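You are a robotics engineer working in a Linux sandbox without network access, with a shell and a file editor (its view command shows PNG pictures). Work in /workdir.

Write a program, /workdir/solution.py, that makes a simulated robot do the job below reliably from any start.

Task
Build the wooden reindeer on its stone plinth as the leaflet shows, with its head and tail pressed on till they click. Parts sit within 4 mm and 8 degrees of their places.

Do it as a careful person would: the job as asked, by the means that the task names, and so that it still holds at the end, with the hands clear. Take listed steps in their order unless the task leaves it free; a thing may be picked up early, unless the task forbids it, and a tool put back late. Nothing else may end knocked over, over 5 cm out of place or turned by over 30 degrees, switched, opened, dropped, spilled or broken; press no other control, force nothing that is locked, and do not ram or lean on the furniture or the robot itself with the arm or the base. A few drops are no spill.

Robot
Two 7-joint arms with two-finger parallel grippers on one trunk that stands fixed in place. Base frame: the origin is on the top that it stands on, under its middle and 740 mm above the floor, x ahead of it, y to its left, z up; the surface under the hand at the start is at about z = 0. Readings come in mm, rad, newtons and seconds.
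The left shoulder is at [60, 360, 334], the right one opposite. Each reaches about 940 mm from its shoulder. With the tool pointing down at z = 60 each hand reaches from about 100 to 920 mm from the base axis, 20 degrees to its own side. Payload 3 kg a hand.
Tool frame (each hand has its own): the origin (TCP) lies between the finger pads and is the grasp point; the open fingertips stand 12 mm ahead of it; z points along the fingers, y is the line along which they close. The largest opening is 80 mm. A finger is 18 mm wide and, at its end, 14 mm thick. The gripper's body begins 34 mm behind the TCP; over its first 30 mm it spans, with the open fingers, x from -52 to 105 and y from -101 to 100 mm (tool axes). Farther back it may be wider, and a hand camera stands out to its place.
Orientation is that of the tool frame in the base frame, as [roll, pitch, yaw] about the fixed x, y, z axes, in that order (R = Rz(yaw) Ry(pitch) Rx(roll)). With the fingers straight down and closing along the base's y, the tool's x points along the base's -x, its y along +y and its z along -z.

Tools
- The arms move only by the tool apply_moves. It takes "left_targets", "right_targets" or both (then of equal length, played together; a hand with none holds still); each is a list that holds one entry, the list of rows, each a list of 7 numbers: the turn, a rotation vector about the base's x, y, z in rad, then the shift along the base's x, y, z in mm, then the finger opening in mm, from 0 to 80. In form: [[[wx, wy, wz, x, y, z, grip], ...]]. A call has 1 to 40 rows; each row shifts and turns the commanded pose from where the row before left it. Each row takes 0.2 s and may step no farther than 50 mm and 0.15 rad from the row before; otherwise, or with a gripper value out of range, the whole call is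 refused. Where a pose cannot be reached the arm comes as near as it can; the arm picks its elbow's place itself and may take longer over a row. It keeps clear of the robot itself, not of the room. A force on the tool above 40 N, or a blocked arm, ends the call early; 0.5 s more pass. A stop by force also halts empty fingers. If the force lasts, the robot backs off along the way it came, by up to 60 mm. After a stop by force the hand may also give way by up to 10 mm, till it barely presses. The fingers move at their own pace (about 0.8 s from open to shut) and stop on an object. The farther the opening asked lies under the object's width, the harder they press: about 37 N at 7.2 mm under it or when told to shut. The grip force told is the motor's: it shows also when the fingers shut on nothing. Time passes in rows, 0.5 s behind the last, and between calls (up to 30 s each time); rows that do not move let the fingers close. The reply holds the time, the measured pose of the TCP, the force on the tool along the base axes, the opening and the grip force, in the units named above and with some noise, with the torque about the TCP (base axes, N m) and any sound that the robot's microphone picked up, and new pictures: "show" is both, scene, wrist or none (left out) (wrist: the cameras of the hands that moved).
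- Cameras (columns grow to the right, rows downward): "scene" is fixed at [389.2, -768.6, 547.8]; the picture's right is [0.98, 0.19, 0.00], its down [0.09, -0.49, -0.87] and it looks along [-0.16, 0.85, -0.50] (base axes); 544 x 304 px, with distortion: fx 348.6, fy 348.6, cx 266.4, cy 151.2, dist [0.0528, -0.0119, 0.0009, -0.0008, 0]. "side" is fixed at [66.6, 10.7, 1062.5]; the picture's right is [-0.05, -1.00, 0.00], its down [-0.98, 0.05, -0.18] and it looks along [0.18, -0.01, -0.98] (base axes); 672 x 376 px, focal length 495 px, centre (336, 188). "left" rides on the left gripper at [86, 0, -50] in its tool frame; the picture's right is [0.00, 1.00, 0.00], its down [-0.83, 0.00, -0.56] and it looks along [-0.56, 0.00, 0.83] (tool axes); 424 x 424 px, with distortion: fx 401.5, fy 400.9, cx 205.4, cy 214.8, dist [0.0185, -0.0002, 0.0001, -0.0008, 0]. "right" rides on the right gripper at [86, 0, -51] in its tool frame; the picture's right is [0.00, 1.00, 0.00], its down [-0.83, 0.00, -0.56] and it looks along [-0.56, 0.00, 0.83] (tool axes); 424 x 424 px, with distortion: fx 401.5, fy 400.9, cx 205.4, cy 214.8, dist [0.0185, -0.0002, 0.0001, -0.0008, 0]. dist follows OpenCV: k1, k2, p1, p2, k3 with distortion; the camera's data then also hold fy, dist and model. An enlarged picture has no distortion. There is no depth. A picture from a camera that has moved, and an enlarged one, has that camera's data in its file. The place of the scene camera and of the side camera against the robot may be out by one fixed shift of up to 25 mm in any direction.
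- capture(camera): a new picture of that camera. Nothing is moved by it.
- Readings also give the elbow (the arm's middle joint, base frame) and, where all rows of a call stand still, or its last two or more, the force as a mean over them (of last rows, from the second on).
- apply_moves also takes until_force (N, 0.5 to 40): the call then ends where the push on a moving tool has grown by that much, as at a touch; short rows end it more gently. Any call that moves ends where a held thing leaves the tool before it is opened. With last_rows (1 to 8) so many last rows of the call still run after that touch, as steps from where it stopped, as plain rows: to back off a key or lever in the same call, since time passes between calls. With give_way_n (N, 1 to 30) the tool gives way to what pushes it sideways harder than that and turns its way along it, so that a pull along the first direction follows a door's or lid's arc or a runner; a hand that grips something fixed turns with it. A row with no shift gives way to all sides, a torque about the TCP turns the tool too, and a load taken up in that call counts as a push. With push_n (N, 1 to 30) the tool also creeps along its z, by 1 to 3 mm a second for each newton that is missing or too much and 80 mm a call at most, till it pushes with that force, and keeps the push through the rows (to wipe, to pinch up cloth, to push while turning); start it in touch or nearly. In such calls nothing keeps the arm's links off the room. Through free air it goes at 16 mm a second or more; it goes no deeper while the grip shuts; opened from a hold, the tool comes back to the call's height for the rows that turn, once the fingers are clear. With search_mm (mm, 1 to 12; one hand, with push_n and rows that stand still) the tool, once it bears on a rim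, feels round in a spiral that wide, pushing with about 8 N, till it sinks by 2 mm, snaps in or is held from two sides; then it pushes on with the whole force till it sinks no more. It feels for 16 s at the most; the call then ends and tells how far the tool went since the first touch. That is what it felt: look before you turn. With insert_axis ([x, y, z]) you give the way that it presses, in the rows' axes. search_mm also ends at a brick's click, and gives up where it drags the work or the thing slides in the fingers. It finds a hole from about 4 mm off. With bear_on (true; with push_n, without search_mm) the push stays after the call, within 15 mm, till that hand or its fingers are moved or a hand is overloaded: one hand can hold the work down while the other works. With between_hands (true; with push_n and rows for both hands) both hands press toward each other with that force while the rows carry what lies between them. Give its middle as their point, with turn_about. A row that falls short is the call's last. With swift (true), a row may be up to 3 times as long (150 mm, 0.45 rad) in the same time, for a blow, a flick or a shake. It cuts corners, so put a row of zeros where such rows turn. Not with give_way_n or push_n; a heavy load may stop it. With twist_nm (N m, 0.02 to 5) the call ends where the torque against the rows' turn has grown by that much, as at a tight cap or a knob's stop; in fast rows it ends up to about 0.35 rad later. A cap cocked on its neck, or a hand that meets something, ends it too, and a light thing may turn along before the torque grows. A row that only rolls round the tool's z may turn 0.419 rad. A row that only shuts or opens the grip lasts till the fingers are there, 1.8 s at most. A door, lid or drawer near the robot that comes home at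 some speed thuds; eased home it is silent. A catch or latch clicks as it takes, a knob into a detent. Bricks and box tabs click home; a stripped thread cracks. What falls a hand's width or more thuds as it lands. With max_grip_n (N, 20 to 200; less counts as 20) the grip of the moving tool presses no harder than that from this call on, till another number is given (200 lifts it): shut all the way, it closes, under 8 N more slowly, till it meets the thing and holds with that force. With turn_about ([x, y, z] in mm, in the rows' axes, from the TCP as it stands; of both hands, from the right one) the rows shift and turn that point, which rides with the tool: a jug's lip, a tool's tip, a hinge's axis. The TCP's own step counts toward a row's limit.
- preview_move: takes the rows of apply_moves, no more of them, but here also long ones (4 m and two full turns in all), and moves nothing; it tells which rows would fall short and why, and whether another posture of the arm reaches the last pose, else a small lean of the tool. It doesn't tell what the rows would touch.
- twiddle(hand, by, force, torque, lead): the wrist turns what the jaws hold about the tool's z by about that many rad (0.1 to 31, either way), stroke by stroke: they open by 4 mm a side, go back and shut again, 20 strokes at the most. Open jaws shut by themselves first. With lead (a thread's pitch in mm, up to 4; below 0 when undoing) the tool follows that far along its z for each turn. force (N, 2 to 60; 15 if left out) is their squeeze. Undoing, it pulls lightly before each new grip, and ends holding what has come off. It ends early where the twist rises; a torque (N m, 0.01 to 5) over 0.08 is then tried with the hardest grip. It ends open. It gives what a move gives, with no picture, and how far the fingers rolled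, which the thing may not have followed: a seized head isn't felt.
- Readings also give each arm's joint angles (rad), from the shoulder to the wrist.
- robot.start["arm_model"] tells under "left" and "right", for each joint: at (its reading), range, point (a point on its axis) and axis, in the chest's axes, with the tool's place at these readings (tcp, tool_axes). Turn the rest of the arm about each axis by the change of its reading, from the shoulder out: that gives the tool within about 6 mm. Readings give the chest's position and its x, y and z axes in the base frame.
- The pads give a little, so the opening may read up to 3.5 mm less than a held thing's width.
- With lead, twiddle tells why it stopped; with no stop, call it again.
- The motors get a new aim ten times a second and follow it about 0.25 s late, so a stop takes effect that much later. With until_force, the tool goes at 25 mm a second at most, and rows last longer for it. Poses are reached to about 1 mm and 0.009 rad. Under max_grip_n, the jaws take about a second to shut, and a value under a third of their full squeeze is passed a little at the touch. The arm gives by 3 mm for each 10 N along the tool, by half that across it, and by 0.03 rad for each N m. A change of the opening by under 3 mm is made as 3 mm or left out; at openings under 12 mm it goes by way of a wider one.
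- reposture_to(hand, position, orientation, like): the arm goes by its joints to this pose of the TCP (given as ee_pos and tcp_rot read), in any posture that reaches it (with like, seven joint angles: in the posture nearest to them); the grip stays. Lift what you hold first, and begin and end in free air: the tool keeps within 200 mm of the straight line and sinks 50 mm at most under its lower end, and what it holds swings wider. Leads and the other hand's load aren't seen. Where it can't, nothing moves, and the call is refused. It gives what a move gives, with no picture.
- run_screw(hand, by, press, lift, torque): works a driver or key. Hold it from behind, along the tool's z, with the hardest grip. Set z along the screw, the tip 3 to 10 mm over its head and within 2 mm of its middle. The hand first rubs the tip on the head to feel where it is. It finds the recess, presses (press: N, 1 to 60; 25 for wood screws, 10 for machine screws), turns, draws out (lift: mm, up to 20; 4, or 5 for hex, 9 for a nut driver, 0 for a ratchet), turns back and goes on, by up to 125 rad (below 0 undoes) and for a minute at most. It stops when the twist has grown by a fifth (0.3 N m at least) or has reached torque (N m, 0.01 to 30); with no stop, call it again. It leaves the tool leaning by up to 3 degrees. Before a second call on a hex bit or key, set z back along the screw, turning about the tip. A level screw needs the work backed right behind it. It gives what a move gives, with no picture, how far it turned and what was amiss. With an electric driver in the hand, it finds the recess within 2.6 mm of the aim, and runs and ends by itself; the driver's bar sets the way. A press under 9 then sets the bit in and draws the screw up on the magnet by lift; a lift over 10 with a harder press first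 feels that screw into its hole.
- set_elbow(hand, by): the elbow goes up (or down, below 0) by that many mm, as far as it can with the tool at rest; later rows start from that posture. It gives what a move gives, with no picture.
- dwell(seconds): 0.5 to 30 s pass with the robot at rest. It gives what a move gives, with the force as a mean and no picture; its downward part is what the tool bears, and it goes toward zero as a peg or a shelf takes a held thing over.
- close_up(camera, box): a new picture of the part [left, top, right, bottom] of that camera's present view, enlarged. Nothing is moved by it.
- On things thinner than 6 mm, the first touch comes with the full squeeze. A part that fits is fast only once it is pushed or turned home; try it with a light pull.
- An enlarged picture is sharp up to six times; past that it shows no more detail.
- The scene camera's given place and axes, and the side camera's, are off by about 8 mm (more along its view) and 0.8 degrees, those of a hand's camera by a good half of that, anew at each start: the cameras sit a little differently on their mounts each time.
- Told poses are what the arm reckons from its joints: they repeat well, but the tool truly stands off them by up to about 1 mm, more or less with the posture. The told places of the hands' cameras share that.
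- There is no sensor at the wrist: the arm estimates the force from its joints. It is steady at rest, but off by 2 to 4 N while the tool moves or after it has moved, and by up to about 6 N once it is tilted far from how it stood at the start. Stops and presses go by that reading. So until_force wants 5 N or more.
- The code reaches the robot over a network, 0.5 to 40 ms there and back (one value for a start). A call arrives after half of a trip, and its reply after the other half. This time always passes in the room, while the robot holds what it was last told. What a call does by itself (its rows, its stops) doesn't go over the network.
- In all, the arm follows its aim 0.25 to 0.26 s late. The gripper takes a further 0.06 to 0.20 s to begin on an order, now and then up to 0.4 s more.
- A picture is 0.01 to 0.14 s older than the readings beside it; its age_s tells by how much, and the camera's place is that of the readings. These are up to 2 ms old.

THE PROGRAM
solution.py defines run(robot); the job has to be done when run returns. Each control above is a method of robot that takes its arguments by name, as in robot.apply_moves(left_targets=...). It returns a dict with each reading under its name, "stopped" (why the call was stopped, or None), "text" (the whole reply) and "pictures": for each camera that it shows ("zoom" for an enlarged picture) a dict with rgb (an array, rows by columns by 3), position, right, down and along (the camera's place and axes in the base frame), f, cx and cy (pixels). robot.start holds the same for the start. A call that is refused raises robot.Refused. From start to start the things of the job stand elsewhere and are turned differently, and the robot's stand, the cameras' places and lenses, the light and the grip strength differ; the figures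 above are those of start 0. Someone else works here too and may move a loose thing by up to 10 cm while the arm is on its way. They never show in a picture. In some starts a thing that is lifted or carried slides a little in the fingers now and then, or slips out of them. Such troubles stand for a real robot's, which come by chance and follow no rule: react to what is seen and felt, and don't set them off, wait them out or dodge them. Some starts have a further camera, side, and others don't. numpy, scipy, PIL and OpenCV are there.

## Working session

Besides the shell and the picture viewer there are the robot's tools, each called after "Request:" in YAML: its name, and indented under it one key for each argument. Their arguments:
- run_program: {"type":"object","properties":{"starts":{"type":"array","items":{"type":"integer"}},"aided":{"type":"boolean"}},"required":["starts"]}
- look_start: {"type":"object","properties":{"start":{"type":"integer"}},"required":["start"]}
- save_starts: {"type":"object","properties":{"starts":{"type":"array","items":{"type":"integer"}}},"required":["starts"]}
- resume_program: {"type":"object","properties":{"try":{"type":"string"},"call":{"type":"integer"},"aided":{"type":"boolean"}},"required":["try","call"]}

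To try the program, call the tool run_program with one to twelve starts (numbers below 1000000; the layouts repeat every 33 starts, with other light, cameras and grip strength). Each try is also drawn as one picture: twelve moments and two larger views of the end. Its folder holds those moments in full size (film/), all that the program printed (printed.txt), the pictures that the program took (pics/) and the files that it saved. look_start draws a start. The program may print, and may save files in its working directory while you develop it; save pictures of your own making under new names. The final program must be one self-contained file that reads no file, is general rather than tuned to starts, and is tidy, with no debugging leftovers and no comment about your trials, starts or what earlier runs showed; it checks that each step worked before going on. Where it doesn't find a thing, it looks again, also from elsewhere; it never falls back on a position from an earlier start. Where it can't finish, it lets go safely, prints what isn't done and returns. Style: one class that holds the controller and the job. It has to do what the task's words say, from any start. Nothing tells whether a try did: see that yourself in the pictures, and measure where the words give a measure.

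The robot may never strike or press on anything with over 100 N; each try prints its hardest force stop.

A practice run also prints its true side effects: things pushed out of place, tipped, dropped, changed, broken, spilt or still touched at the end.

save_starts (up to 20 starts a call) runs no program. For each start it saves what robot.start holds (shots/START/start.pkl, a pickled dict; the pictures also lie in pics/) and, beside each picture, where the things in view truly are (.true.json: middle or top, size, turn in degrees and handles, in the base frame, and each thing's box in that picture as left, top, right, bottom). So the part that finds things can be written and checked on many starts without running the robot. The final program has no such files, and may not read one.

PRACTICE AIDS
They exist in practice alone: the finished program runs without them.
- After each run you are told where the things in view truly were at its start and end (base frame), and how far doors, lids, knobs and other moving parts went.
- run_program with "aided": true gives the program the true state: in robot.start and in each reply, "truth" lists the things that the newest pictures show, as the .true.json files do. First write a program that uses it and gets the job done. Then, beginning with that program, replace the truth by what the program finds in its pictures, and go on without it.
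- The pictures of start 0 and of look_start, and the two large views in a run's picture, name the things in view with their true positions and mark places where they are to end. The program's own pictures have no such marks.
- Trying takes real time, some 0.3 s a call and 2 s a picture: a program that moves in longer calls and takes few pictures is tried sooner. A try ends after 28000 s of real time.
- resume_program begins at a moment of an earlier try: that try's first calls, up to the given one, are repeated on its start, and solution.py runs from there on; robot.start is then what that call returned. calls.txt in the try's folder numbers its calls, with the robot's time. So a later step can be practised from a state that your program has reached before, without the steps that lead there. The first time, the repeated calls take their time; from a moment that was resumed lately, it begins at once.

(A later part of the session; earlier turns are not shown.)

```bash
cd /workdir; cat dev/b_vis.py dev/b2_find.py
```

```text
# ---------------------------------------------------------------- pictures

def make_view(picture, hand):
    """An enlarged picture with its told camera pose, as brightness and two colour differences."""
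    u, _, v = np.linalg.svd(np.array([picture["right"], picture["down"], picture["along"]]).T)
    red, green, blue = picture["rgb"].astype(np.float32).transpose(2, 0, 1)
    colours = np.dstack([(red + green + blue) / 3, red - green, (red + green) / 2 - blue])
    told = frame(picture["position"], u @ v)
    return Record(hand=hand, told=told, pose=told, rgb=picture["rgb"], colours=cv2.GaussianBlur(colours, (0, 0), 0.8),
                  f=picture["f"], centre=np.array([picture["cx"], picture["cy"]]), blinds=[])


def project(view, points):
    local = (points - view.pose[:3, 3]) @ view.pose[:3, :3]
    return view.f * local[..., :2] / np.maximum(local[..., 2:], 1) + view.centre


def unproject(view, pixel, height):
    """Where a pixel's ray meets a level plane."""
    ray = view.pose[:3, :3] @ np.r_[(pixel - view.centre) / view.f, 1]
    return view.pose[:3, 3] + ray * (height - view.pose[2, 3]) / ray[2]


def sample(image, pixels):
    pixels = pixels.astype(np.float32)
    return cv2.remap(image, pixels[..., 0], pixels[..., 1], cv2.INTER_LINEAR, borderMode=cv2.BORDER_REPLICATE)


def outline(view, model, pose, others=()):
    """The contour samples of a thing that a view shows, with their outward normals in the picture."""
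    eye = view.pose[:3, 3]
    facing = (model.faces * (carry(inverse(pose), eye) - model.points)[:, None]).sum(2)
    index = np.flatnonzero(facing[:, 0] * facing[:, 1] < 0)
    points = carry(pose, model.points[index])
    pixels = project(view, points)
    keep = ((pixels > 4) & (pixels < np.array(view.colours.shape[1::-1]) - 5)).all(1)
    for blind, at, margin in [(model, pose, -0.2), *others, *view.blinds]:
        keep[keep] = ~hidden(points[keep], eye, blind, at, margin)
    index, points, pixels = index[keep], points[keep], pixels[keep]
    across = np.cross(model.tangents[index] @ pose[:3, :3].T, unit(points - eye))
    foreshortening = np.linalg.norm(across, axis=1)
    across *= np.sign((across * (model.faces[index].sum(1) @ pose[:3, :3].T)).sum(1))[:, None]
    flat = (across @ view.pose[:3, :3])[:, :2]
    depth = (points - eye) @ view.pose[:3, 2]
    return Record(points=points, pixels=pixels, normals=unit(flat), tones=model.tones[index], scale=view.f / depth,
                  across=across / np.maximum(np.linalg.norm(flat, axis=1), 1e-9)[:, None],
                  weights=np.minimum(model.lengths[index] * foreshortening, 2.0))


def find_edges(view, line, reach):
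    """Along each contour normal: where the picture has edges (mm outward), and how clear they are."""
    steps = np.arange(-reach - 2, reach + 3)
    tangents = line.normals[:, ::-1] * [-1, 1]
    rays = line.pixels[:, None] + steps[:, None] * line.normals[:, None]
    profile = sum(sample(view.colours, rays + k * tangents[:, None]) for k in (-2, 0, 2)) / 3
    change = profile[:, 2:] - profile[:, :-2]
    level = profile[:, 1:-1, :1] + 12
    change[..., 1:] -= change[..., :1] * profile[:, 1:-1, 1:] / level
    slope = np.linalg.norm(change * [1, 2.5, 2.0], axis=2)
    before, peak, after = slope[:, :-2], slope[:, 1:-1], slope[:, 2:]
    is_peak = (peak >= before) & (peak > after)
    offsets = steps[2:-2] + 0.5 * (before - after) / np.minimum(before - 2 * peak + after, -1e-9) * is_peak
    contrast = is_peak * peak / level[:, 1:-1, 0]
    clarity = contrast ** 2 / (contrast ** 2 + 0.08 ** 2) * np.sqrt(contrast / contrast.max(1, keepdims=True).clip(1e-6))
    return offsets / line.scale[:, None], clarity


def match(view, line):
    """The share of a contour that lies on clear edges."""
    if line.weights.sum() < 8:
        return 0.0
    offsets, clarity = find_edges(view, line, 4)
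    width = np.hypot(0.35, 0.7 / line.scale)[:, None]
    return float((clarity * np.exp(-0.5 * (offsets / width) ** 2)).max(1) @ line.weights / line.weights.sum())


def leeway(things, joined):
    """The covariance of things' twists: each one's own slack, and the sway that joined things share with the first."""
    blocks = [np.kron(np.eye(2), thing.slack_axes) * thing.slack for thing in things]
    blocks += [np.diag(PLAY) * (1 if k else 0.1) for k in range(len(joined))]
    shared = np.zeros((len(blocks), 6, 6))
    for lever, thing in zip(shared[len(things):], joined):
        lever += np.eye(6)
        lever[3:, :3] = np.cross(np.eye(3), carry(thing.pose, thing.pivot) - joined[0].pose[:3, 3]).T
    root = np.hstack([block_diag(*blocks), shared.reshape(-1, 6) * SWAY])
    return root @ root.T


def fit(views, things, widths, joined=(), mounts=None):
    """Move things, and each view a little, till the models' contours lie on the pictures' edges.

    A thing's slack (radians and mm about its pivot, in its slack_axes) holds it to where it was expected.
    Joined things move mostly as one. With mounts (a correction of each hand camera's place) those are fitted too.
    """
    hands = list(mounts or ())
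    stiffness = np.linalg.inv(block_diag(
        leeway(things, joined), np.diag(np.array(VIEW_SLACK * len(views) + MOUNT_SLACK * len(hands), float) ** 2)))
    things = [*things, *joined]
    view_at, mount_at = 6 * len(things), 6 * (len(things) + len(views))
    expected = [thing.pose for thing in things]
    state = np.zeros(len(stiffness))
    for k, hand in enumerate(hands):
        state[mount_at + 6 * k:mount_at + 6 * k + 6] = twist_between(np.eye(4), mounts[hand])
    rest = [view.pose for view in views]
    for width in widths:
        rows, found, weights, blur = [], [], [], []
        for j, view in enumerate(views):
            for i, thing in enumerate(things):
                line = outline(view, thing.model, thing.pose, [(o.model, o.pose, -0.2) for o in things if o is not thing])
                if len(line.points) < 4:
                    continue
                spread = np.hypot(width, 0.7 / line.scale)
                offsets, clarity = find_edges(view, line, int(np.ceil(2.6 * (spread * line.scale).mean())))
                row = np.zeros((len(offsets), len(state)))
                row[:, 6 * i:6 * i + 6] = np.hstack(
                    [np.cross(line.points - carry(thing.pose, thing.pivot), line.across), line.across])
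                camera = -np.hstack([np.cross(line.points - view.pose[:3, 3], line.across) @ view.pose[:3, :3],
                                     line.across @ view.pose[:3, :3]])
                row[:, view_at + 6 * j:view_at + 6 * j + 6] = camera
                if hands:
                    k = mount_at + 6 * hands.index(view.hand)
                    row[:, k:k + 6] = camera
                rows.append(row)
                found.append((offsets, clarity))
                weights.append(line.weights / np.hypot(0.7, 1 / line.scale) ** 2)
                blur.append(spread[:, None])
        step = np.zeros(len(state))
        for _ in range(6 if rows else 0):
            normal, pull = stiffness.copy(), -stiffness @ state
            for row, (offsets, clarity), weight, spread in zip(rows, found, weights, blur):
                belief = clarity * np.exp(-0.5 * ((offsets - (row @ step)[:, None]) / spread) ** 2)
                total = belief.sum(1) + 1e-12
                trusted = row.T * (weight * total / (total + 0.15))
                normal += trusted @ row
                pull += trusted @ ((belief * offsets).sum(1) / total)
            step = np.linalg.solve(normal, pull)
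        state += step
        for i, thing in enumerate(things):
            thing.pose = nudged(expected[i], state[6 * i:6 * i + 6], carry(expected[i], thing.pivot))
        for k, hand in enumerate(hands):
            mounts[hand] = nudged(np.eye(4), state[mount_at + 6 * k:mount_at + 6 * k + 6], np.zeros(3))
        for j, view in enumerate(views):
            base = view.told @ mounts[view.hand] if hands else rest[j]
            view.pose = base @ nudged(np.eye(4), state[view_at + 6 * j:view_at + 6 * j + 6], np.zeros(3))



# ---------------------------------------------------------------- finding things

def make_thing(kind, pose, slack=LOOSE):
    model = MODELS[kind]
    return Record(kind=kind, model=model, pose=pose, pivot=model.centre, slack_axes=np.eye(3), slack=slack)


def fitted(views, thing, widths, joined=(), others=()):
    """A copy of a thing fitted to views, with its match from 0 to 1 and fitted copies of the joined things."""
    thing, views = copy.copy(thing), [copy.copy(view) for view in views]
    thing.joined = [copy.copy(other) for other in joined]
    fit(views, [thing], widths, thing.joined)
    thing.match = agreement(views, thing, [*thing.joined, *others])
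    return thing


def best_fit(views, starts, joined):
    """The best fit of a thing from several starts (the likeliest first), to views brought in line with joined things."""
    views, joined = [copy.copy(view) for view in views], [copy.copy(other) for other in joined]
    for view in views:
        view.blinds = view.blinds + [(starts[0].model, starts[0].pose, 2.0)]
    fit(views, [], (3, 2, 1.2, 0.7), joined)
    for view in views:
        view.blinds.pop()
    tries = [fitted(views, start, (2.5, 1.4, 0.7), others=joined) for start in starts]
    best = max(tries, key=lambda thing: thing.match + 0.03 * (thing is tries[0]))
    return fitted(views, best, (0.9, 0.6, 0.4), joined)


def moved(thing, twist):
    """A copy of a thing, turned about its pivot and shifted, along its slack axes."""
    thing = copy.copy(thing)
    thing.pose = nudged(thing.pose, np.kron(np.eye(2), thing.slack_axes) @ twist, carry(thing.pose, thing.pivot))
    return thing


def on_seat(kind, seat):
    """The ways in which a part may sit on a seat: home, leaning a little, or partway in."""
    thing = make_thing(kind, seat, SEATED)
    thing.pivot, thing.slack_axes = np.zeros(3), seat[:3, :3]
    leans = [(0.07 * x, 0.07 * y, 0, 0, 0, 0) for x, y in ((0, 0), (-1, 0), (1, 0), (0, -1), (0, 1))]
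    return [moved(thing, twist) for twist in leans + [(0, 0, 0, 0, 0, z) for z in range(3, PARTS[kind].depth + 3, 3)]]


def shows(view, point, border=20):
    pixel = project(view, point)
    return bool(((pixel > border) & (pixel < np.array(view.rgb.shape[1::-1]) - border)).all())


def middle(thing):
    return carry(thing.pose, thing.model.centre)


def lowest(thing):
    return carry(thing.pose, thing.model.corners)[:, 2].min()


def fallen(thing):
    """A part as it is expected after it has been let go: on the table below."""
    return make_thing(thing.kind, shifted(thing.pose, min(0, BOARD_TOP / 2 - lowest(thing)) * Z))


def refined(views, thing):
    """A found part's pose fitted finely; one that lies about is taken to rest on the surface next below it."""
    thing = fitted(views, make_thing(thing.kind, thing.pose), (1.5, 1, 0.6, 0.4))
    drop = min(lowest(thing) - np.array([*FLOORS, PLINTH_TOP]), key=lambda height: abs(height - 1))
    if abs(drop) < 4 and angle(thing.pose[:3, 2], Z) > 10:
        thing = fitted(views, make_thing(thing.kind, shifted(thing.pose, -drop * Z), RESTING), (1.5, 1, 0.6, 0.4))
    return thing.pose


def without(things, thing):
    return [other for other in things if other is not thing]


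def grid(centre, half, cell, height):
    """A level square of cells; its columns run along x and its rows along y."""
    count = np.round(2 * np.broadcast_to(half, 2) / cell).astype(int)
    return Record(low=np.array(centre[:2]) - cell * (count - 1) / 2, size=tuple(count.tolist()), cell=cell, height=height)


def cast(view, points, plan):
    """The cells of a grid that points cover in a view."""
    eye = view.pose[:3, 3]
    scale = (eye[2] - plan.height) / np.maximum(eye[2] - points[..., 2:], 10)
    return (eye[:2] + (points[..., :2] - eye[:2]) * scale - plan.low) / plan.cell


def fill(image, cells, value=1):
    cv2.fillConvexPoly(image, cv2.convexHull((cells * 8).astype(np.int32)), value, shift=3)


def flatten(view, plan):
    """A view laid flat on a grid: the logarithms of its colours, and which cells it shows."""
    lens = np.array([[view.f, 0, view.centre[0]], [0, view.f, view.centre[1]], [0, 0, 1]])
    eye = view.pose[:3, 3]
    warp = lens @ view.pose[:3, :3].T @ np.array([plan.cell * X, plan.cell * Y, np.r_[plan.low, plan.height] - eye]).T
    clear = np.ones(view.rgb.shape[:2], np.uint8)
    for model, pose, _ in view.blinds:
        for piece in model.solids:
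            points = carry(pose, piece.points)
            if ((points - eye) @ view.pose[:3, 2]).min() > 5:
                fill(clear, project(view, points), 0)
    blur = max(0.6, 0.5 * plan.cell * view.f * abs(view.pose[2, 2]) / (eye[2] - plan.height))
    logs = np.log(cv2.GaussianBlur(view.rgb.astype(np.float32), (0, 0), blur) + 4)
    flags = cv2.WARP_INVERSE_MAP | cv2.INTER_LINEAR
    return (cv2.warpPerspective(logs, warp, plan.size, flags=flags, borderMode=cv2.BORDER_REPLICATE),
            cv2.warpPerspective(cv2.erode(clear, np.ones((13, 13))), warp, plan.size, flags=flags) > 0)


def tint(logs):
    """Red over green, and green over blue."""
    return logs[..., :2] - logs[..., 1:]


def ramp(value, low, high):
    return np.clip((value - low) / (high - low), 0, 1).astype(np.float32)


def table_tint(views):
    """The tint that one camera gives the table, whose green fills most of its views."""
    flat = [flatten(view, grid((330, 0), (280, 600), 5, 0)) for view in views]
    tints = np.vstack([tint(logs)[seen] for logs, seen in flat])
    blush = tints @ BLUSH
    return np.median(tints[blush < np.percentile(blush, 12) + 0.04], 0)


def usual(image, span):
    """The median of an image's values (0 to 2.5) round each cell."""
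    return cv2.medianBlur(np.clip(image * 100, 0, 255).astype(np.uint8), int(span / 2) * 2 + 1) / 100


def tone_map(logs, tone, table, cell):
    """How much each cell looks like a material, from 0 to 1, judged against the table's tint and the cells nearby."""
    colour = tint(logs) - table
    warmth, blush = colour.sum(2), colour @ BLUSH
    green = ramp(blush, 0.085, 0.045)
    if tone == "stone":
        return (1 - green) * ramp(warmth, 0.45, 0.12)
    if tone == "board":
        return (1 - green) * ramp(warmth, -0.05, 0.15)
    if tone == "open":
        return np.maximum(green, ramp(warmth, 0.12, 0.2))
    if tone == "table":
        return green
    if tone == "red":
        return ramp(blush, 0.32, 0.48)
    warmer = warmth - np.clip(usual(warmth + 0.27 * green, 110 / cell), 0.17, 0.45)
    if tone == "wood":
        return ramp(warmer, 0.05, 0.17) * ramp(blush, 0.48, 0.32)
    blue = logs[..., 2] - 3.05
    return ramp(blue - usual(blue, 44 / cell), 0.04, 0.26) * ramp(warmer, 0.05, -0.05) * ramp(blush, 0.02, 0.07)


def pattern(inside, free, cell):
    """A template that gives the mean inside a silhouette less the mean round it; free cells don't count."""
    reach = 2 * int(round(max(4 / cell, 2))) + 1
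    ring = (cv2.dilate(inside, cv2.getStructuringElement(cv2.MORPH_ELLIPSE, (reach, reach))) > inside) & ~free
    return (inside / max(inside.sum(), 1) - ring / max(ring.sum(), 1)).astype(np.float32)


def mosaic(views, plan, tone, tints):
    """The mean of a material's map over views (a half where none shows a cell), its highest value, and what is shown."""
    flat = [flatten(view, plan) for view in views]
    maps = np.array([tone_map(logs, tone, tints[view.hand], plan.cell) * seen for view, (logs, seen) in zip(views, flat)])
    count = sum(seen for _, seen in flat)
    return ((maps.sum(0) + 0.05) / (count + 0.1)).astype(np.float32), maps.max(0), count > 0


def find_slab(image, plan, kind, yaws=range(0, 180, 3)):
    """The best place of a thing's footprint in a mosaic: its score and pose. That place is wiped out."""
    model, best = MODELS[kind], (-2, None)
    count = int(np.linalg.norm(model.corners[:, :2], axis=1).max() / plan.cell) + 6
    for yaw in yaws:
        inside = np.zeros((2 * count + 1,) * 2, np.uint8)
        fill(inside, (model.corners @ turn(Z, yaw).T)[:, :2] / plan.cell + count)
        scores = cv2.filter2D(image, -1, pattern(inside, inside > 0, plan.cell), borderType=cv2.BORDER_REPLICATE)
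        _, score, _, cell = cv2.minMaxLoc(scores)
        if score > best[0]:
            best = score, frame([*(plan.low + np.array(cell) * plan.cell), plan.height], turn(Z, yaw))
    fill(image, (carry(best[1], model.corners)[:, :2] - plan.low) / plan.cell, 0.3)
    return best


def find_plinth(views, tints):
    """The plinth, as the best of a few stone-coloured patches, or None."""
    plan = grid((370, 0), (380, 700), 4, PLINTH_TOP)
    image, found = mosaic(views, plan, "stone", tints)[0], []
    for _ in range(4):
        score, pose = find_slab(image, plan, "plinth")
        thing = make_thing("plinth", pose, LOOSE)
        rated = [fitted([view], thing, (6, 4, 2.5, 1.5, 1)).match for view in views if shows(view, middle(thing))]
        found.append((score + max(rated, default=0), thing))
    score, thing = max(found, key=lambda pair: pair[0])
    return thing if score > 0.9 else None


def find_room(views, tints):
    """Where the table's free top ends ahead, to the left and to the right, and the pose of the leaflet."""
    plan = grid((400, 0), (500, 900), 4, 0)
    green = cv2.morphologyEx((mosaic(views, plan, "table", tints)[1] > 0.5).astype(np.uint8), cv2.MORPH_OPEN, np.ones((5, 5)))
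    xs, ys = (plan.low[k] + plan.cell * np.flatnonzero(green.sum(k) > 12) for k in (0, 1))
    closed = 1 - mosaic(views, plan, "open", tints)[1]
    rows, columns = np.indices(closed.shape) * plan.cell + plan.low[::-1, None, None]
    closed[(columns < 300) | (columns > xs[-1]) | (rows > ys[-1]) | (rows < ys[0])] = 0.45
    return Record(far=xs[-1], left=ys[-1], right=ys[0], sheet=find_slab(closed, plan, "sheet", range(-6, 7, 2))[1])


def resting(model, rests):
    """The poses in which a part stands, sticks or lies on the plane z = 0, with its middle over the origin."""
    poses = []
    for down, sunk, yaws in rests:
        for axes in turn(Z, np.array(yaws)) @ swing(down, -Z):
            poses.append(frame([*-(axes @ model.centre)[:2], -(model.corners @ axes[2]).min() - sunk], axes))
    return np.array(poses)


def hunt(views, kind, centre, reach, tints, floors, rests):
    """Poses near a place in which a part's silhouette fits the colours of views, best first, with their scores."""
    model, tone = MODELS[kind], PARTS[kind].tone
    cell = float(np.clip(model.radius / 30, 0.8, 1.8))
    poses = np.vstack([frame([*centre[:2], floor]) @ resting(model, rests) for floor in floors])
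    height = carry(poses, model.centre)[:, 2].mean()
    pieces = [(s.tone == tone, carry(poses, s.points)) for s in model.solids if not s.paint]
    steps, total, weight = int(reach / cell), 0, 0
    for view in views:
        eye = view.pose[:3, 3]
        half = model.radius * 1.3 * np.linalg.norm(eye - [*centre[:2], height]) / (eye[2] - height) + 10
        small = grid(centre, half, cell, height)
        large = grid(centre, (small.size[0] / 2 + steps) * cell, cell, height)
        logs, seen = flatten(view, large)
        share = cv2.resize(seen.astype(np.float32), (5, 5), interpolation=cv2.INTER_AREA)[1:4, 1:4].mean()
        if share < 0.6:
            continue
        image = np.where(seen, tone_map(logs, tone, tints[view.hand], cell), np.float32(0.3))
        cells, scores = [(main, cast(view, points, small)) for main, points in pieces], []
        for k in range(len(poses)):
            labels = np.zeros(small.size, np.uint8)
            for main, points in sorted(cells, key=lambda piece: piece[0]):
                fill(labels, points[k], 1 + main)
            scores.append(cv2.matchTemplate(image, pattern(labels >> 1, labels > 0, cell), cv2.TM_CCORR))
        total, weight = total + share ** 3 * np.array(scores), weight + share ** 3
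    if not weight:
        return []
    scores = total.reshape(len(poses), -1) / weight
    shifts = (np.array(np.unravel_index(scores.argmax(1), total.shape[1:]))[::-1].T - steps) * cell
    poses = frame(np.c_[shifts, np.zeros(len(poses))]) @ poses
    return [(scores[k].max(), poses[k]) for k in np.argsort(-scores.max(1))]


def spots(views, tone, tints, height):
    """Places where views show a patch of a material's colour and of a part's size, largest first."""
    found = []
    for view in views:
        plan = grid(unproject(view, view.centre, height), 360, 1.5, height)
        logs, seen = flatten(view, plan)
        mask = (tone_map(logs, tone, tints[view.hand], plan.cell) > 0.55) & seen
        _, _, stats, centres = cv2.connectedComponentsWithStats(mask.astype(np.uint8))
        found += [(area, plan.low + centre * plan.cell) for area, centre in zip(stats[1:, 4] * plan.cell ** 2, centres[1:])
                  if 90 < area < 12000]
    places = []
    for _, place in sorted(found, key=lambda spot: -spot[0]):
        if all(np.linalg.norm(place - other) > 24 for other in places):
            places.append(place)
    return places


def agreement(views, thing, others=()):
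    """How well a thing's contour lies on edges in those views that show it, from 0 to 1."""
    lines = [outline(view, thing.model, thing.pose, [(o.model, o.pose, -0.2) for o in others]) for view in views]
    lengths = np.array([line.weights.sum() for line in lines])
    return float(lengths @ [match(view, line) for view, line in zip(views, lines)] / (lengths.sum() + 15))


def identify(views, kind, centre, reach, tints, others, tries, floors, rests=None):
    """The part of a kind that fits views best near a place, with a score from 0 to 1; or None."""
    tried, best = [], None
    for score, pose in hunt(views, kind, centre, reach, tints, floors, rests or PARTS[kind].rests):
        if len(tried) == tries or score < 0.22:
            break
        thing = make_thing(kind, pose)
        if any(apart(thing, other) < 0.2 * thing.model.radius for other in tried):
            continue
        tried.append(thing)
        thing = fitted([view for view in views if shows(view, middle(thing), 0)], thing, (2.5, 1.5, 0.9, 0.6), others=others)
        thing.score = 0.7 * thing.match + 0.3 * score
        if best is None or thing.score > best.score:
            best = thing
    return best


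def apart(a, b):
    """How far two poses of a part differ, in mm at the part's worst corner, given its symmetries."""
    corners = a.model.corners[::8]
    return np.linalg.norm(carry(a.pose @ PARTS[a.kind].twins, corners) - carry(b.pose, corners), axis=2).max(1).min()


def overlap(a, b):
    """Whether two things fill much the same place; a thing that only lies on the plinth doesn't."""
    skin = -2 if "plinth" in (a.kind, b.kind) else 2
    return any((distance(carry(p.pose, p.model.skin)[:, None], 0.0, boxes_of(q)) < skin).mean() > 0.3 for p, q in ((a, b), (b, a)))


# ---------------------------------------------------------------- grasps

@functools.lru_cache(None)
def grasps(kind):
    """Ways to hold a part: tool poses in its frame by direction and by offset of the pads, their widths and costs."""
    own = boxes_of(make_thing(kind, np.eye(4)))
    offsets = np.array([(x, 0, z) for z in (0, 2, -2.5, -4.8, -6.5, -8.2) for x in (0, -3, 3, -6, 6)], float)
    poses, widths, costs = [], [], []
    for point, axis, width, play, cost in PARTS[kind].holds:
        axes = (swing(Y, axis) @ turn(Y, ROUND)[:, None] @ turn(Z, [0, 180])).reshape(-1, 3, 3)
        tools = frame(point, axes)[:, None] @ frame(offsets - 3 * Z)
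        flat = tools.reshape(-1, 4, 4)
        room = np.minimum.reduce([palm_room(flat, own) - 4, finger_room(flat, width + 2, own)]
                                 + [finger_room(backed(flat, back), width + 10, own) - 1 for back in (0, 8, 16, 26)])
        poses.append(tools)
        widths += [width] * len(tools)
        costs.append(np.where(room.reshape(len(tools), -1) > 0, cost + (offsets ** 2).sum(1) / play ** 2, np.inf))
    return np.vstack(poses), np.array(widths), np.vstack(costs)


def grasp_costs(kind, poses, obstacles, margin, slant):
    """The cost of each grasp on a part at each of these poses, by direction, offset and pose.

    The fingers open by a margin on each side; a tool that slants by that many degrees costs 1.
    """
    holds, widths, own = grasps(kind)
    costs = np.full(own.shape + (len(poses),), np.inf)
    tools = poses @ holds[:, None, 0]
    slants = angle(tools[..., :3, 2], -Z)
    way, pose = np.nonzero((slants < 92) & np.isfinite(own).any(1)[:, None])
    tools = tools[way, pose]
    sweep = np.minimum.reduce([palm_room(t, obstacles, 20) for t in (backed(tools, APPROACH), shifted(tools, 70 * Z))])
    hopeful = (sweep > 3) & (palm_room(tools, obstacles, 0) > -8)
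    for width in np.unique(widths):
        index = np.flatnonzero(hopeful & (widths[way] == width))
        k, offset = np.nonzero(np.isfinite(own[way[index]]))
        k = index[k]
        tools = poses[pose[k]] @ holds[way[k], offset]
        room = finger_room(tools, width + 2 * margin, obstacles, 5)
        k, offset, tools, room = (array[room > 0.9] for array in (k, offset, tools, room))
        for gap, at in ((width, tools), (width, shifted(tools, 12 * Z)), (width + 2 * margin, backed(tools, 12)),
                        (width + 2 * margin, backed(tools, 28))):
            room = np.minimum(room, finger_room(at, gap, obstacles, 5))
        palm = np.minimum.reduce([sweep[k], palm_room(tools, obstacles, 20), palm_room(shifted(tools, 25 * Z), obstacles, 20)])
        cost = 0.5 * (1 - room / 5) ** 2 + 1.5 * (1 - palm / 20) ** 3 + (slants[way[k], pose[k]] / slant) ** 2
        costs[way[k], offset, pose[k]] = np.where((room > 0.9) & (palm > 2.5), cost, np.inf)
    return costs


def course(tools, rises):
    """For each grasp, the tool's poses: drawn back, at the part, and risen with it."""
    return np.stack([backed(tools, APPROACH), tools, shifted(tools, np.outer(rises, Z))], 1)


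def upright_twin(thing):
    """A round part's pose, spun about its axis so that its y is level."""
    axis = thing.pose[:3, 2]
    if len(PARTS[thing.kind].twins) < len(SPUN) or angle(axis * np.sign(axis[2]), Z) < 3:
        return thing.pose
    level = unit(np.cross(Z, axis))
    return frame(thing.pose[:3, 3], np.column_stack([np.cross(level, axis), level, axis]))
```

```bash
cd /workdir; cat dev/c_motion.py
```

```text
class ReindeerBuilder:
    """Drives the two arms and builds the reindeer with them."""

    def __init__(self, robot):
        self.robot = robot
        self.state = start = robot.start
        self.random = np.random.default_rng(0)
        chest = frame(start["chest position"], np.array(start["chest axes"]).T)
        self.arms = {hand: arm_model(start["arm_model"][hand], chest) for hand in HANDS}
        self.aim = {hand: self.tool(hand) for hand in HANDS}
        self.opening = {hand: float(min(80, start[hand + "_finger_gap"])) for hand in HANDS}
        self.lens = start["pictures"]["left"]
        self.told_mount = {hand: inverse(self.tool(hand)) @ make_view(start["pictures"][hand], hand).told for hand in HANDS}
        self.mounts = {hand: np.eye(4) for hand in HANDS}
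        self.load = {hand: None for hand in HANDS}
        self.tints, self.bounds, self.sheet = {}, None, None
        self.boards, self.loose, self.built = [], [], []
        self.offset = np.eye(4)  # from where the parent of the part in work belongs to where it was last seen
        self.decoys, self.misses, self.clicked = [], [], False

    # ------------------------------------------------------------ readings and plain moves

    def tool(self, hand):
        return frame(self.state[hand + "_ee_pos"], Rotation.from_euler("xyz", self.state[hand + "_tcp_rot"]).as_matrix())

    def joints(self, hand):
        return np.array(self.state[hand + "_joint angles"])

    def gap(self, hand):
        return self.state[hand + "_finger_gap"]

    def force(self, hand):
        return np.array(self.state[hand + "_contact_force"])

    def holding(self, hand):
        """Whether the fingers press on something."""
        return self.state[hand + "_grip_force"] > 5 and self.gap(hand) > 2

    def rows(self, hand, goal, step):
        twist = twist_between(self.aim[hand], goal)
        count = max(1, int(np.ceil(max(np.linalg.norm(twist[3:]) / step, np.linalg.norm(twist[:3]) / (0.004 * step)))))
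        return [[*map(float, twist / min(count, 36)), self.opening[hand]]] * min(count, 36)

    def move(self, hand, goal, step=20.0, still=0, **options):
        """Go straight to a pose, then rest for some rows. False if the move was stopped."""
        start = self.aim[hand]
        rows = self.rows(hand, goal, step) + [[0, 0, 0, 0, 0, 0, self.opening[hand]]] * still
        self.state = self.robot.apply_moves(**{hand + "_targets": [rows]}, **options)
        self.clicked |= any(sound in str(self.state.get("heard")) for sound in ("snap", "click"))
        self.aim[hand] = goal
        if self.state["stopped"] or np.linalg.norm(self.force(hand)) < 5 < np.linalg.norm(twist_between(goal, self.tool(hand))[3:]):
            twist, got = twist_between(start, goal), self.tool(hand)[:3, 3] - start[:3, 3]
            share = got @ twist[3:] / max(twist[3:] @ twist[3:], 1e-6)
            on_line = nudged(start, np.clip(share, 0, 1) * twist, start[:3, 3])
            off = np.linalg.norm(on_line[:3, 3] - self.tool(hand)[:3, 3])
            self.aim[hand] = on_line if off < 2.5 else self.tool(hand)
            return False
        return True

    def jaws(self, hand, opening):
        self.opening[hand] = float(np.clip(opening, 0, 80))
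        self.move(hand, self.aim[hand])

    def in_reach(self, hand, *goals):
        """Whether the arm's own controller can follow straight lines through these poses."""
        rows = [[*map(float, twist_between(a, b) / 4), self.opening[hand]]
                for a, b in zip((self.aim[hand],) + goals, goals) for _ in range(4)]
        return "fall short" not in self.robot.preview_move(**{hand + "_targets": [rows]})["text"]

    # ------------------------------------------------------------ free space

    def obstacles(self, *skip):
        """The table, the walls, the camera post, and all things but those to be skipped."""
        room = self.bounds or Record(far=650, left=545, right=-900)
        result = [slab([-900, -1500, -500], [1500, 1500, 0]), slab([room.far - 8, -1500, 0], [1500, 1500, 1500]),
                  slab([-900, room.left - 8, 0], [1500, 1500, 1500]), slab([-900, -1500, 0], [1500, room.right - 60, 160]),
                  slab([-70, -50, 0], [50, 50, 60]), slab([-90, -30, 50], [90, 30, 115]),
                  slab([-200, -25, 0], [15, 25, 1500]), slab([-250, -150, 780], [120, 150, 1500])]
        if self.bounds is None:
            return result + [slab([0, -900, 0], [900, 900, 130]), slab([500, -900, 0], [900, 900, 270])]
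        for things, swell in (([self.sheet], 3), (self.boards + self.built, 0), (self.loose, 2)):
            result += [box for thing in things if not any(thing is other for other in skip) for box in boxes_of(thing, swell)]
        return result

    def feet(self, leave=0.0):
        """The columns of both arms, as far round them as the arms' controller keeps clear, less some leave."""
        return [(frame(arm.points[0] * [1, 1, 0] + centre), np.array(half), swell - leave) for arm in self.arms.values()
                for centre, half, swell in (([0, 0, 120], [0, 0, 80], 101.5), ([-80, 0, 45], [0, 0, 0], 104))]

    def robot_obstacles(self, hand, other_joints=None):
        """Both arms' feet and the other arm with its load, as obstacles."""
        other = OTHER[hand]
        tool, centres, radii = link_balls(self.arms[other], np.atleast_2d(
            self.joints(other) if other_joints is None else other_joints))
        result = [(frame(c), np.zeros(3), r + 20) for row in centres for c, r in zip(row, radii)] + self.feet()
        if self.load[other]:
            load = self.load[other]
            result += [(at @ load.grip @ pose, half, 0.0) for at in tool for pose, half in load.thing.model.boxes]
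        return result

    def hand_room(self, hand, tools, obstacles):
        """Free space round the gripper at each of these poses."""
        return np.minimum(finger_room(tools, self.gap(hand), obstacles), palm_room(tools, obstacles))

    def arm_room(self, hand, joints, obstacles):
        """Free space round the links from the elbow to the wrist in each posture, and between them and the shoulder."""
        _, centres, radii = link_balls(self.arms[hand], joints)
        links = slice(5, -len(BULK_BALLS))
        own = np.linalg.norm(centres[:, 9:, None] - centres[:, None, :5], axis=3) - radii[9:, None] - radii[:5] - 4
        bent = np.linalg.norm(centres[:, -len(BULK_BALLS):, None] - centres[:, None, 7:11], axis=3) \
            - radii[-len(BULK_BALLS):, None] - radii[7:11] + 8
        return np.minimum.reduce([distance(centres[:, links], radii[links] + 6, obstacles), own.min((1, 2)), bent.min((1, 2))])

    def room_for(self, hand, joints, obstacles):
        """For each posture: the free space round the whole arm with what it holds, and how high its lowest point is."""
        tools, centres, radii = link_balls(self.arms[hand], joints)
        room = np.minimum(self.arm_room(hand, joints, obstacles), self.hand_room(hand, tools, obstacles))
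        height = (centres[..., 2] - radii).min(1)
        if self.load[hand]:
            points = carry(tools @ self.load[hand].grip, self.load[hand].thing.model.skin)
            room, height = np.minimum(room, distance(points, 3.0, obstacles)), np.minimum(height, points[..., 2].min(1))
        return np.c_[room, height]

    def postures(self, hand, poses, obstacles, seeds, hint=REST_POSTURE):
        """For each sequence of tool poses, the best postures that run through it, and their cost."""
        arm, (count, length) = self.arms[hand], poses.shape[:2]
        starts = REST_POSTURE + self.random.normal(size=(count, seeds, 7)) * [0.6, 0.4, 0.6, 0.3, 1.1, 0.6, 1.4]
        starts[:, 0], starts[:, 1] = self.joints(hand), hint
        poses, joints = np.repeat(poses, seeds, 0), np.zeros((count * seeds, length, 7))
        live, previous = np.arange(count * seeds), starts.reshape(-1, 7)
        cost = np.zeros(count * seeds)
        for k in range(length):
            if len(live):
                joints[live, k], good = solve(arm, poses[live, k], previous, 10 if k else 30)
                room = self.arm_room(hand, joints[live, k], obstacles)
                good &= (room > 0) & ((np.abs(joints[live, k] - previous).max(1) < 0.5) | (k == 0))
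                edge = np.minimum(joints[live, k] - arm.low, arm.high - joints[live, k])
                cost[live] = np.maximum(cost[live], (((joints[live, k] - REST_POSTURE) * [.4, .6, .6, .2, .45, .3, .15]) ** 2).sum(1)
                                        + 1.5 * (1 - room / 40) ** 2 + 20 * (np.maximum(0, 0.35 - edge) ** 2).sum(1))
                cost[live[~good]] = np.inf
                live, previous = live[good], joints[live[good], k]
        cost = cost.reshape(count, seeds)
        best = cost.argmin(1)
        return joints.reshape(count, seeds, length, 7)[np.arange(count), best], cost.min(1)

    # ------------------------------------------------------------ travel

    def passable(self, hand, ends, obstacles, wanted):
        """A test of straight joint moves: do they keep the wanted room and height, or what the ends allow near those?"""
        need = np.maximum(self.room_for(hand, ends, obstacles) - [1.5, 4], -10)

        def free(a, b):
            result = np.ones(len(a), bool)
            for spacing in (0.5, 0.06):
                index = np.flatnonzero(result)
                if len(index):
                    counts = np.ceil(np.abs(b - a)[index].max(1) / spacing).astype(int) + 1
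                    owner = np.repeat(index, counts)
                    share = np.concatenate([np.linspace(0, 1, n + 1)[1:] for n in counts])
                    joints = a[owner] + share[:, None] * (b - a)[owner]
                    away = np.maximum(0, np.abs(joints[:, None] - ends).max(2) - 0.1)
                    least = np.minimum(wanted, (need + away[..., None] * [25, 200]).min(1))
                    result[owner[(self.room_for(hand, joints, obstacles) < least).any(1)]] = False
            return result
        return free

    def route(self, hand, goal, obstacles, wanted, rounds):
        """Postures that lead to the goal by straight joint moves, found by growing paths from both ends; or None."""
        arm, ends = self.arms[hand], np.array([self.joints(hand), goal])
        free, tools = self.passable(hand, ends, obstacles, wanted), forward(arm, ends)[0]
        trees = [[[end]] for end in ends]
        for spread in np.linspace(0.15, 0.9, rounds):
            first, last = (np.array([path[-1] for path in tree]) for tree in trees)
            behind, ahead = (np.array([path_length(path) for path in tree]) for tree in trees)
            gaps = np.linalg.norm(first[:, None] - last, axis=2)
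            order = np.argsort(behind[:, None] + 1.5 * gaps + ahead, axis=None)[:1000]
            order = order[np.sort(self.random.permutation(len(order))[:200])]
            for i, j in (np.unravel_index(order[k:k + 40], gaps.shape) for k in range(0, len(order), 40)):
                for k in np.flatnonzero(free(first[i], last[j])):
                    return shortcut(np.array(trees[0][i[k]] + trees[1][j[k]][::-1]), free)
            lifts = self.random.normal(size=(2, 20, 3)) * 200 * spread + [0, 0, 110]
            raised = solve(arm, (frame(lifts) @ tools[:, None]).reshape(-1, 4, 4), np.repeat(ends, 20, 0))[0]
            mixed = self.random.dirichlet([0.6] * 3, 50) @ np.vstack([ends, PARKED]) + self.random.normal(size=(50, 7)) * spread
            vias = np.clip(np.vstack([raised, mixed]), arm.low + 0.2, arm.high - 0.2)
            for tree, nodes in zip(trees, (first, last)):
                near = np.tile(np.linalg.norm(vias[:, None] - nodes, axis=2).argmin(1), 2)
                steps = np.vstack([vias, 0.35 * vias + 0.65 * nodes[near[:len(vias)]]])
                tree += [tree[near[k]] + [steps[k]] for k in np.flatnonzero(free(nodes[near], steps))]
        return None

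    def reposture(self, hand, joints, pose=None):
        """Go straight to a posture; pose is the tool's exact goal. False if it doesn't get there."""
        pose = forward(self.arms[hand], joints[None])[0][0] if pose is None else pose
        try:
            self.state = self.robot.reposture_to(hand=hand, position=pose[:3, 3].tolist(), like=joints.tolist(),
                                                 orientation=Rotation.from_matrix(pose[:3, :3]).as_euler("xyz").tolist())
        except self.robot.Refused:
            return False
        arrived = not self.state["stopped"] and np.linalg.norm(twist_between(pose, self.tool(hand))[3:]) < 4
        self.aim[hand] = pose if arrived else self.tool(hand)
        return arrived

    def travel(self, hand, joints, pose=None):
        """Go through free space to a posture, if possible above all loose parts. False if it can't."""
        obstacles = self.obstacles() + self.robot_obstacles(hand)
        path = self.route(hand, joints, obstacles, (22, ABOVE_PARTS), 4) or self.route(hand, joints, obstacles, (14, 0), 7)
        if path is None:
            return False
        stops = [stop for a, b in zip(path, path[1:])
                 for stop in np.linspace(a, b, int((np.abs(b - a) / [1, 1, 1, 1, 1.3, 1.3, 2.5]).max()) + 2)[1:]]
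        for before, stop in zip(path[:1] + stops, stops):
            if not self.reposture(hand, stop, pose if stop is stops[-1] else None):
                if self.state["stopped"] and "left the tool" not in self.state["stopped"]:
                    self.reposture(hand, before)
                    raise InterruptedError(f"the {hand} arm met something on its way")
                return False
        return True

    def park(self, hand):
        return np.abs(self.joints(hand) - PARKED).max() < 0.2 or self.travel(hand, PARKED)

    def make_way(self, hand):
        """Park the other arm; if this one is in its way, park this one first."""
        if not self.park(OTHER[hand]) and self.park(hand):
            self.park(OTHER[hand])

    # ------------------------------------------------------------ looking

    def camera(self, hand, tool=None):
        return (self.tool(hand) if tool is None else tool) @ self.told_mount[hand] @ self.mounts[hand]

    def snap(self, hand, target=None, size=0):
        """A picture from a hand's camera, enlarged so as to span a size (mm) round a target."""
        height, width = self.lens["rgb"].shape[:2]
        half, middle = min(height, width) / 2, np.array([width, height]) / 2
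        if target is not None:
            local = carry(inverse(self.camera(hand)), target)
            scale = self.lens["f"] / max(local[2], 30)
            half = np.clip(scale * size / 2, half / 4, half)
            middle = np.clip(local[:2] * scale + [self.lens["cx"], self.lens["cy"]], half, 2 * middle - half)
        corner = np.floor(middle - half).astype(int)
        box = [*corner.tolist(), *(corner + int(2 * half)).tolist()]
        view = make_view(self.robot.close_up(camera=hand, box=box)["pictures"]["zoom"], hand)
        view.pose = view.told @ self.mounts[hand]
        view.blinds = [(hand_shape(round(self.gap(h)), h != hand), self.tool(h), 1.2 if h == hand else 2.0) for h in HANDS]
        return view

    def view_poses(self, hand, target, directions, ranges, rolls):
        """Tool poses whose camera looks at a target from directions, distances and rolls; with the direction of each."""
        toward = -unit(directions)
        right = unit(np.cross(Z + 1e-3 * X, -toward))
        axes = np.stack([right, np.cross(toward, right), toward], -1)
        cameras = (frame(target, axes)[:, None, None] @ frame(-np.outer(ranges, Z))[:, None] @ frame(axes=turn(Z, rolls)))
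        return cameras.reshape(-1, 4, 4) @ inverse(self.camera(hand, np.eye(4))), np.repeat(
            np.arange(len(toward)), len(ranges) * len(rolls))

    def go_to_best(self, hand, tools, costs, obstacles=None):
        """Travel to the cheapest of these tool poses that can be reached. False if none can."""
        obstacles, loaded = obstacles or self.obstacles() + self.robot_obstacles(hand), self.holding(hand)
        room = self.hand_room(hand, tools, obstacles)
        costs = np.where(room > 14, costs + (1 - room / 40), np.inf)
        order, failed = np.argsort(costs)[:min(np.isfinite(costs).sum(), 800)], []
        for chunk in (order[k:k + 160] for k in range(0, len(order), 160)):
            joints, cost = self.postures(hand, tools[chunk, None], obstacles, seeds=5)
            good = np.isfinite(cost)
            chunk, joints, cost = chunk[good], joints[good, 0], cost[good] + costs[chunk[good]]
            if good.any():
                change = joints - self.joints(hand)
                way = self.joints(hand) + np.linspace(0.15, 0.85, 6)[:, None, None] * change
                clash = np.maximum(0, -self.room_for(hand, way.reshape(-1, 7), obstacles)[:, 0]).reshape(6, -1).mean(0)
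                cost += 0.3 * np.abs(change).max(1) + clash / 12
            for _ in range(min(3, good.sum())):
                k = np.argmin(cost + sum(8 * np.exp(-((joints - other)[:, :4] ** 2).sum(1)) for other in failed))
                if self.travel(hand, joints[k], tools[chunk[k]]):
                    return True
                failed.append(joints[k])
                if len(failed) == 7 or loaded != self.holding(hand):
                    return False
        return False

    def look(self, hand, points, elevation, ranges, earlier=(), blinds=(), obstacles=None, axis=None):
        """Bring a hand's camera to where it sees points from about an elevation.

        It looks past the blinds, from aside of earlier views and, if an axis is given, partly along that.
        """
        points = np.atleast_2d(points)
        target = points.mean(0)
        heights, bearings = np.radians([(h, b) for h in (12, 22, 34, 48, 62, 76, 89.9) if abs(h - elevation) < 42
                                        for b in range(0, 360, 20 if h < 70 else 45 if h < 80 else 360)]).T
        directions = np.c_[np.cos(heights) * np.cos(bearings), np.cos(heights) * np.sin(bearings), np.sin(heights)]
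        costs = ((np.degrees(heights) - elevation) / 22) ** 2
        for view in earlier:
            costs += 5 * (1 - np.linalg.norm(np.cross(directions, unit(view.pose[:3, 3] - target)), axis=1))
        if axis is not None:
            costs += 6 * np.maximum(0, 0.65 - np.abs(directions @ axis))
        for k, direction in enumerate(directions if blinds else ()):
            eye = target + ranges[0] * direction
            costs[k] += 6 * np.any([hidden(points, eye, *blind) for blind in blinds], 0).mean()
        tools, index = self.view_poses(hand, target, directions, ranges, np.arange(0, 360, 40))
        far = np.linalg.norm(self.camera(hand, tools)[:, :3, 3] - target, axis=1) - ranges[0]
        return self.go_to_best(hand, tools, costs[index] + np.abs(far) / 120, obstacles)
```

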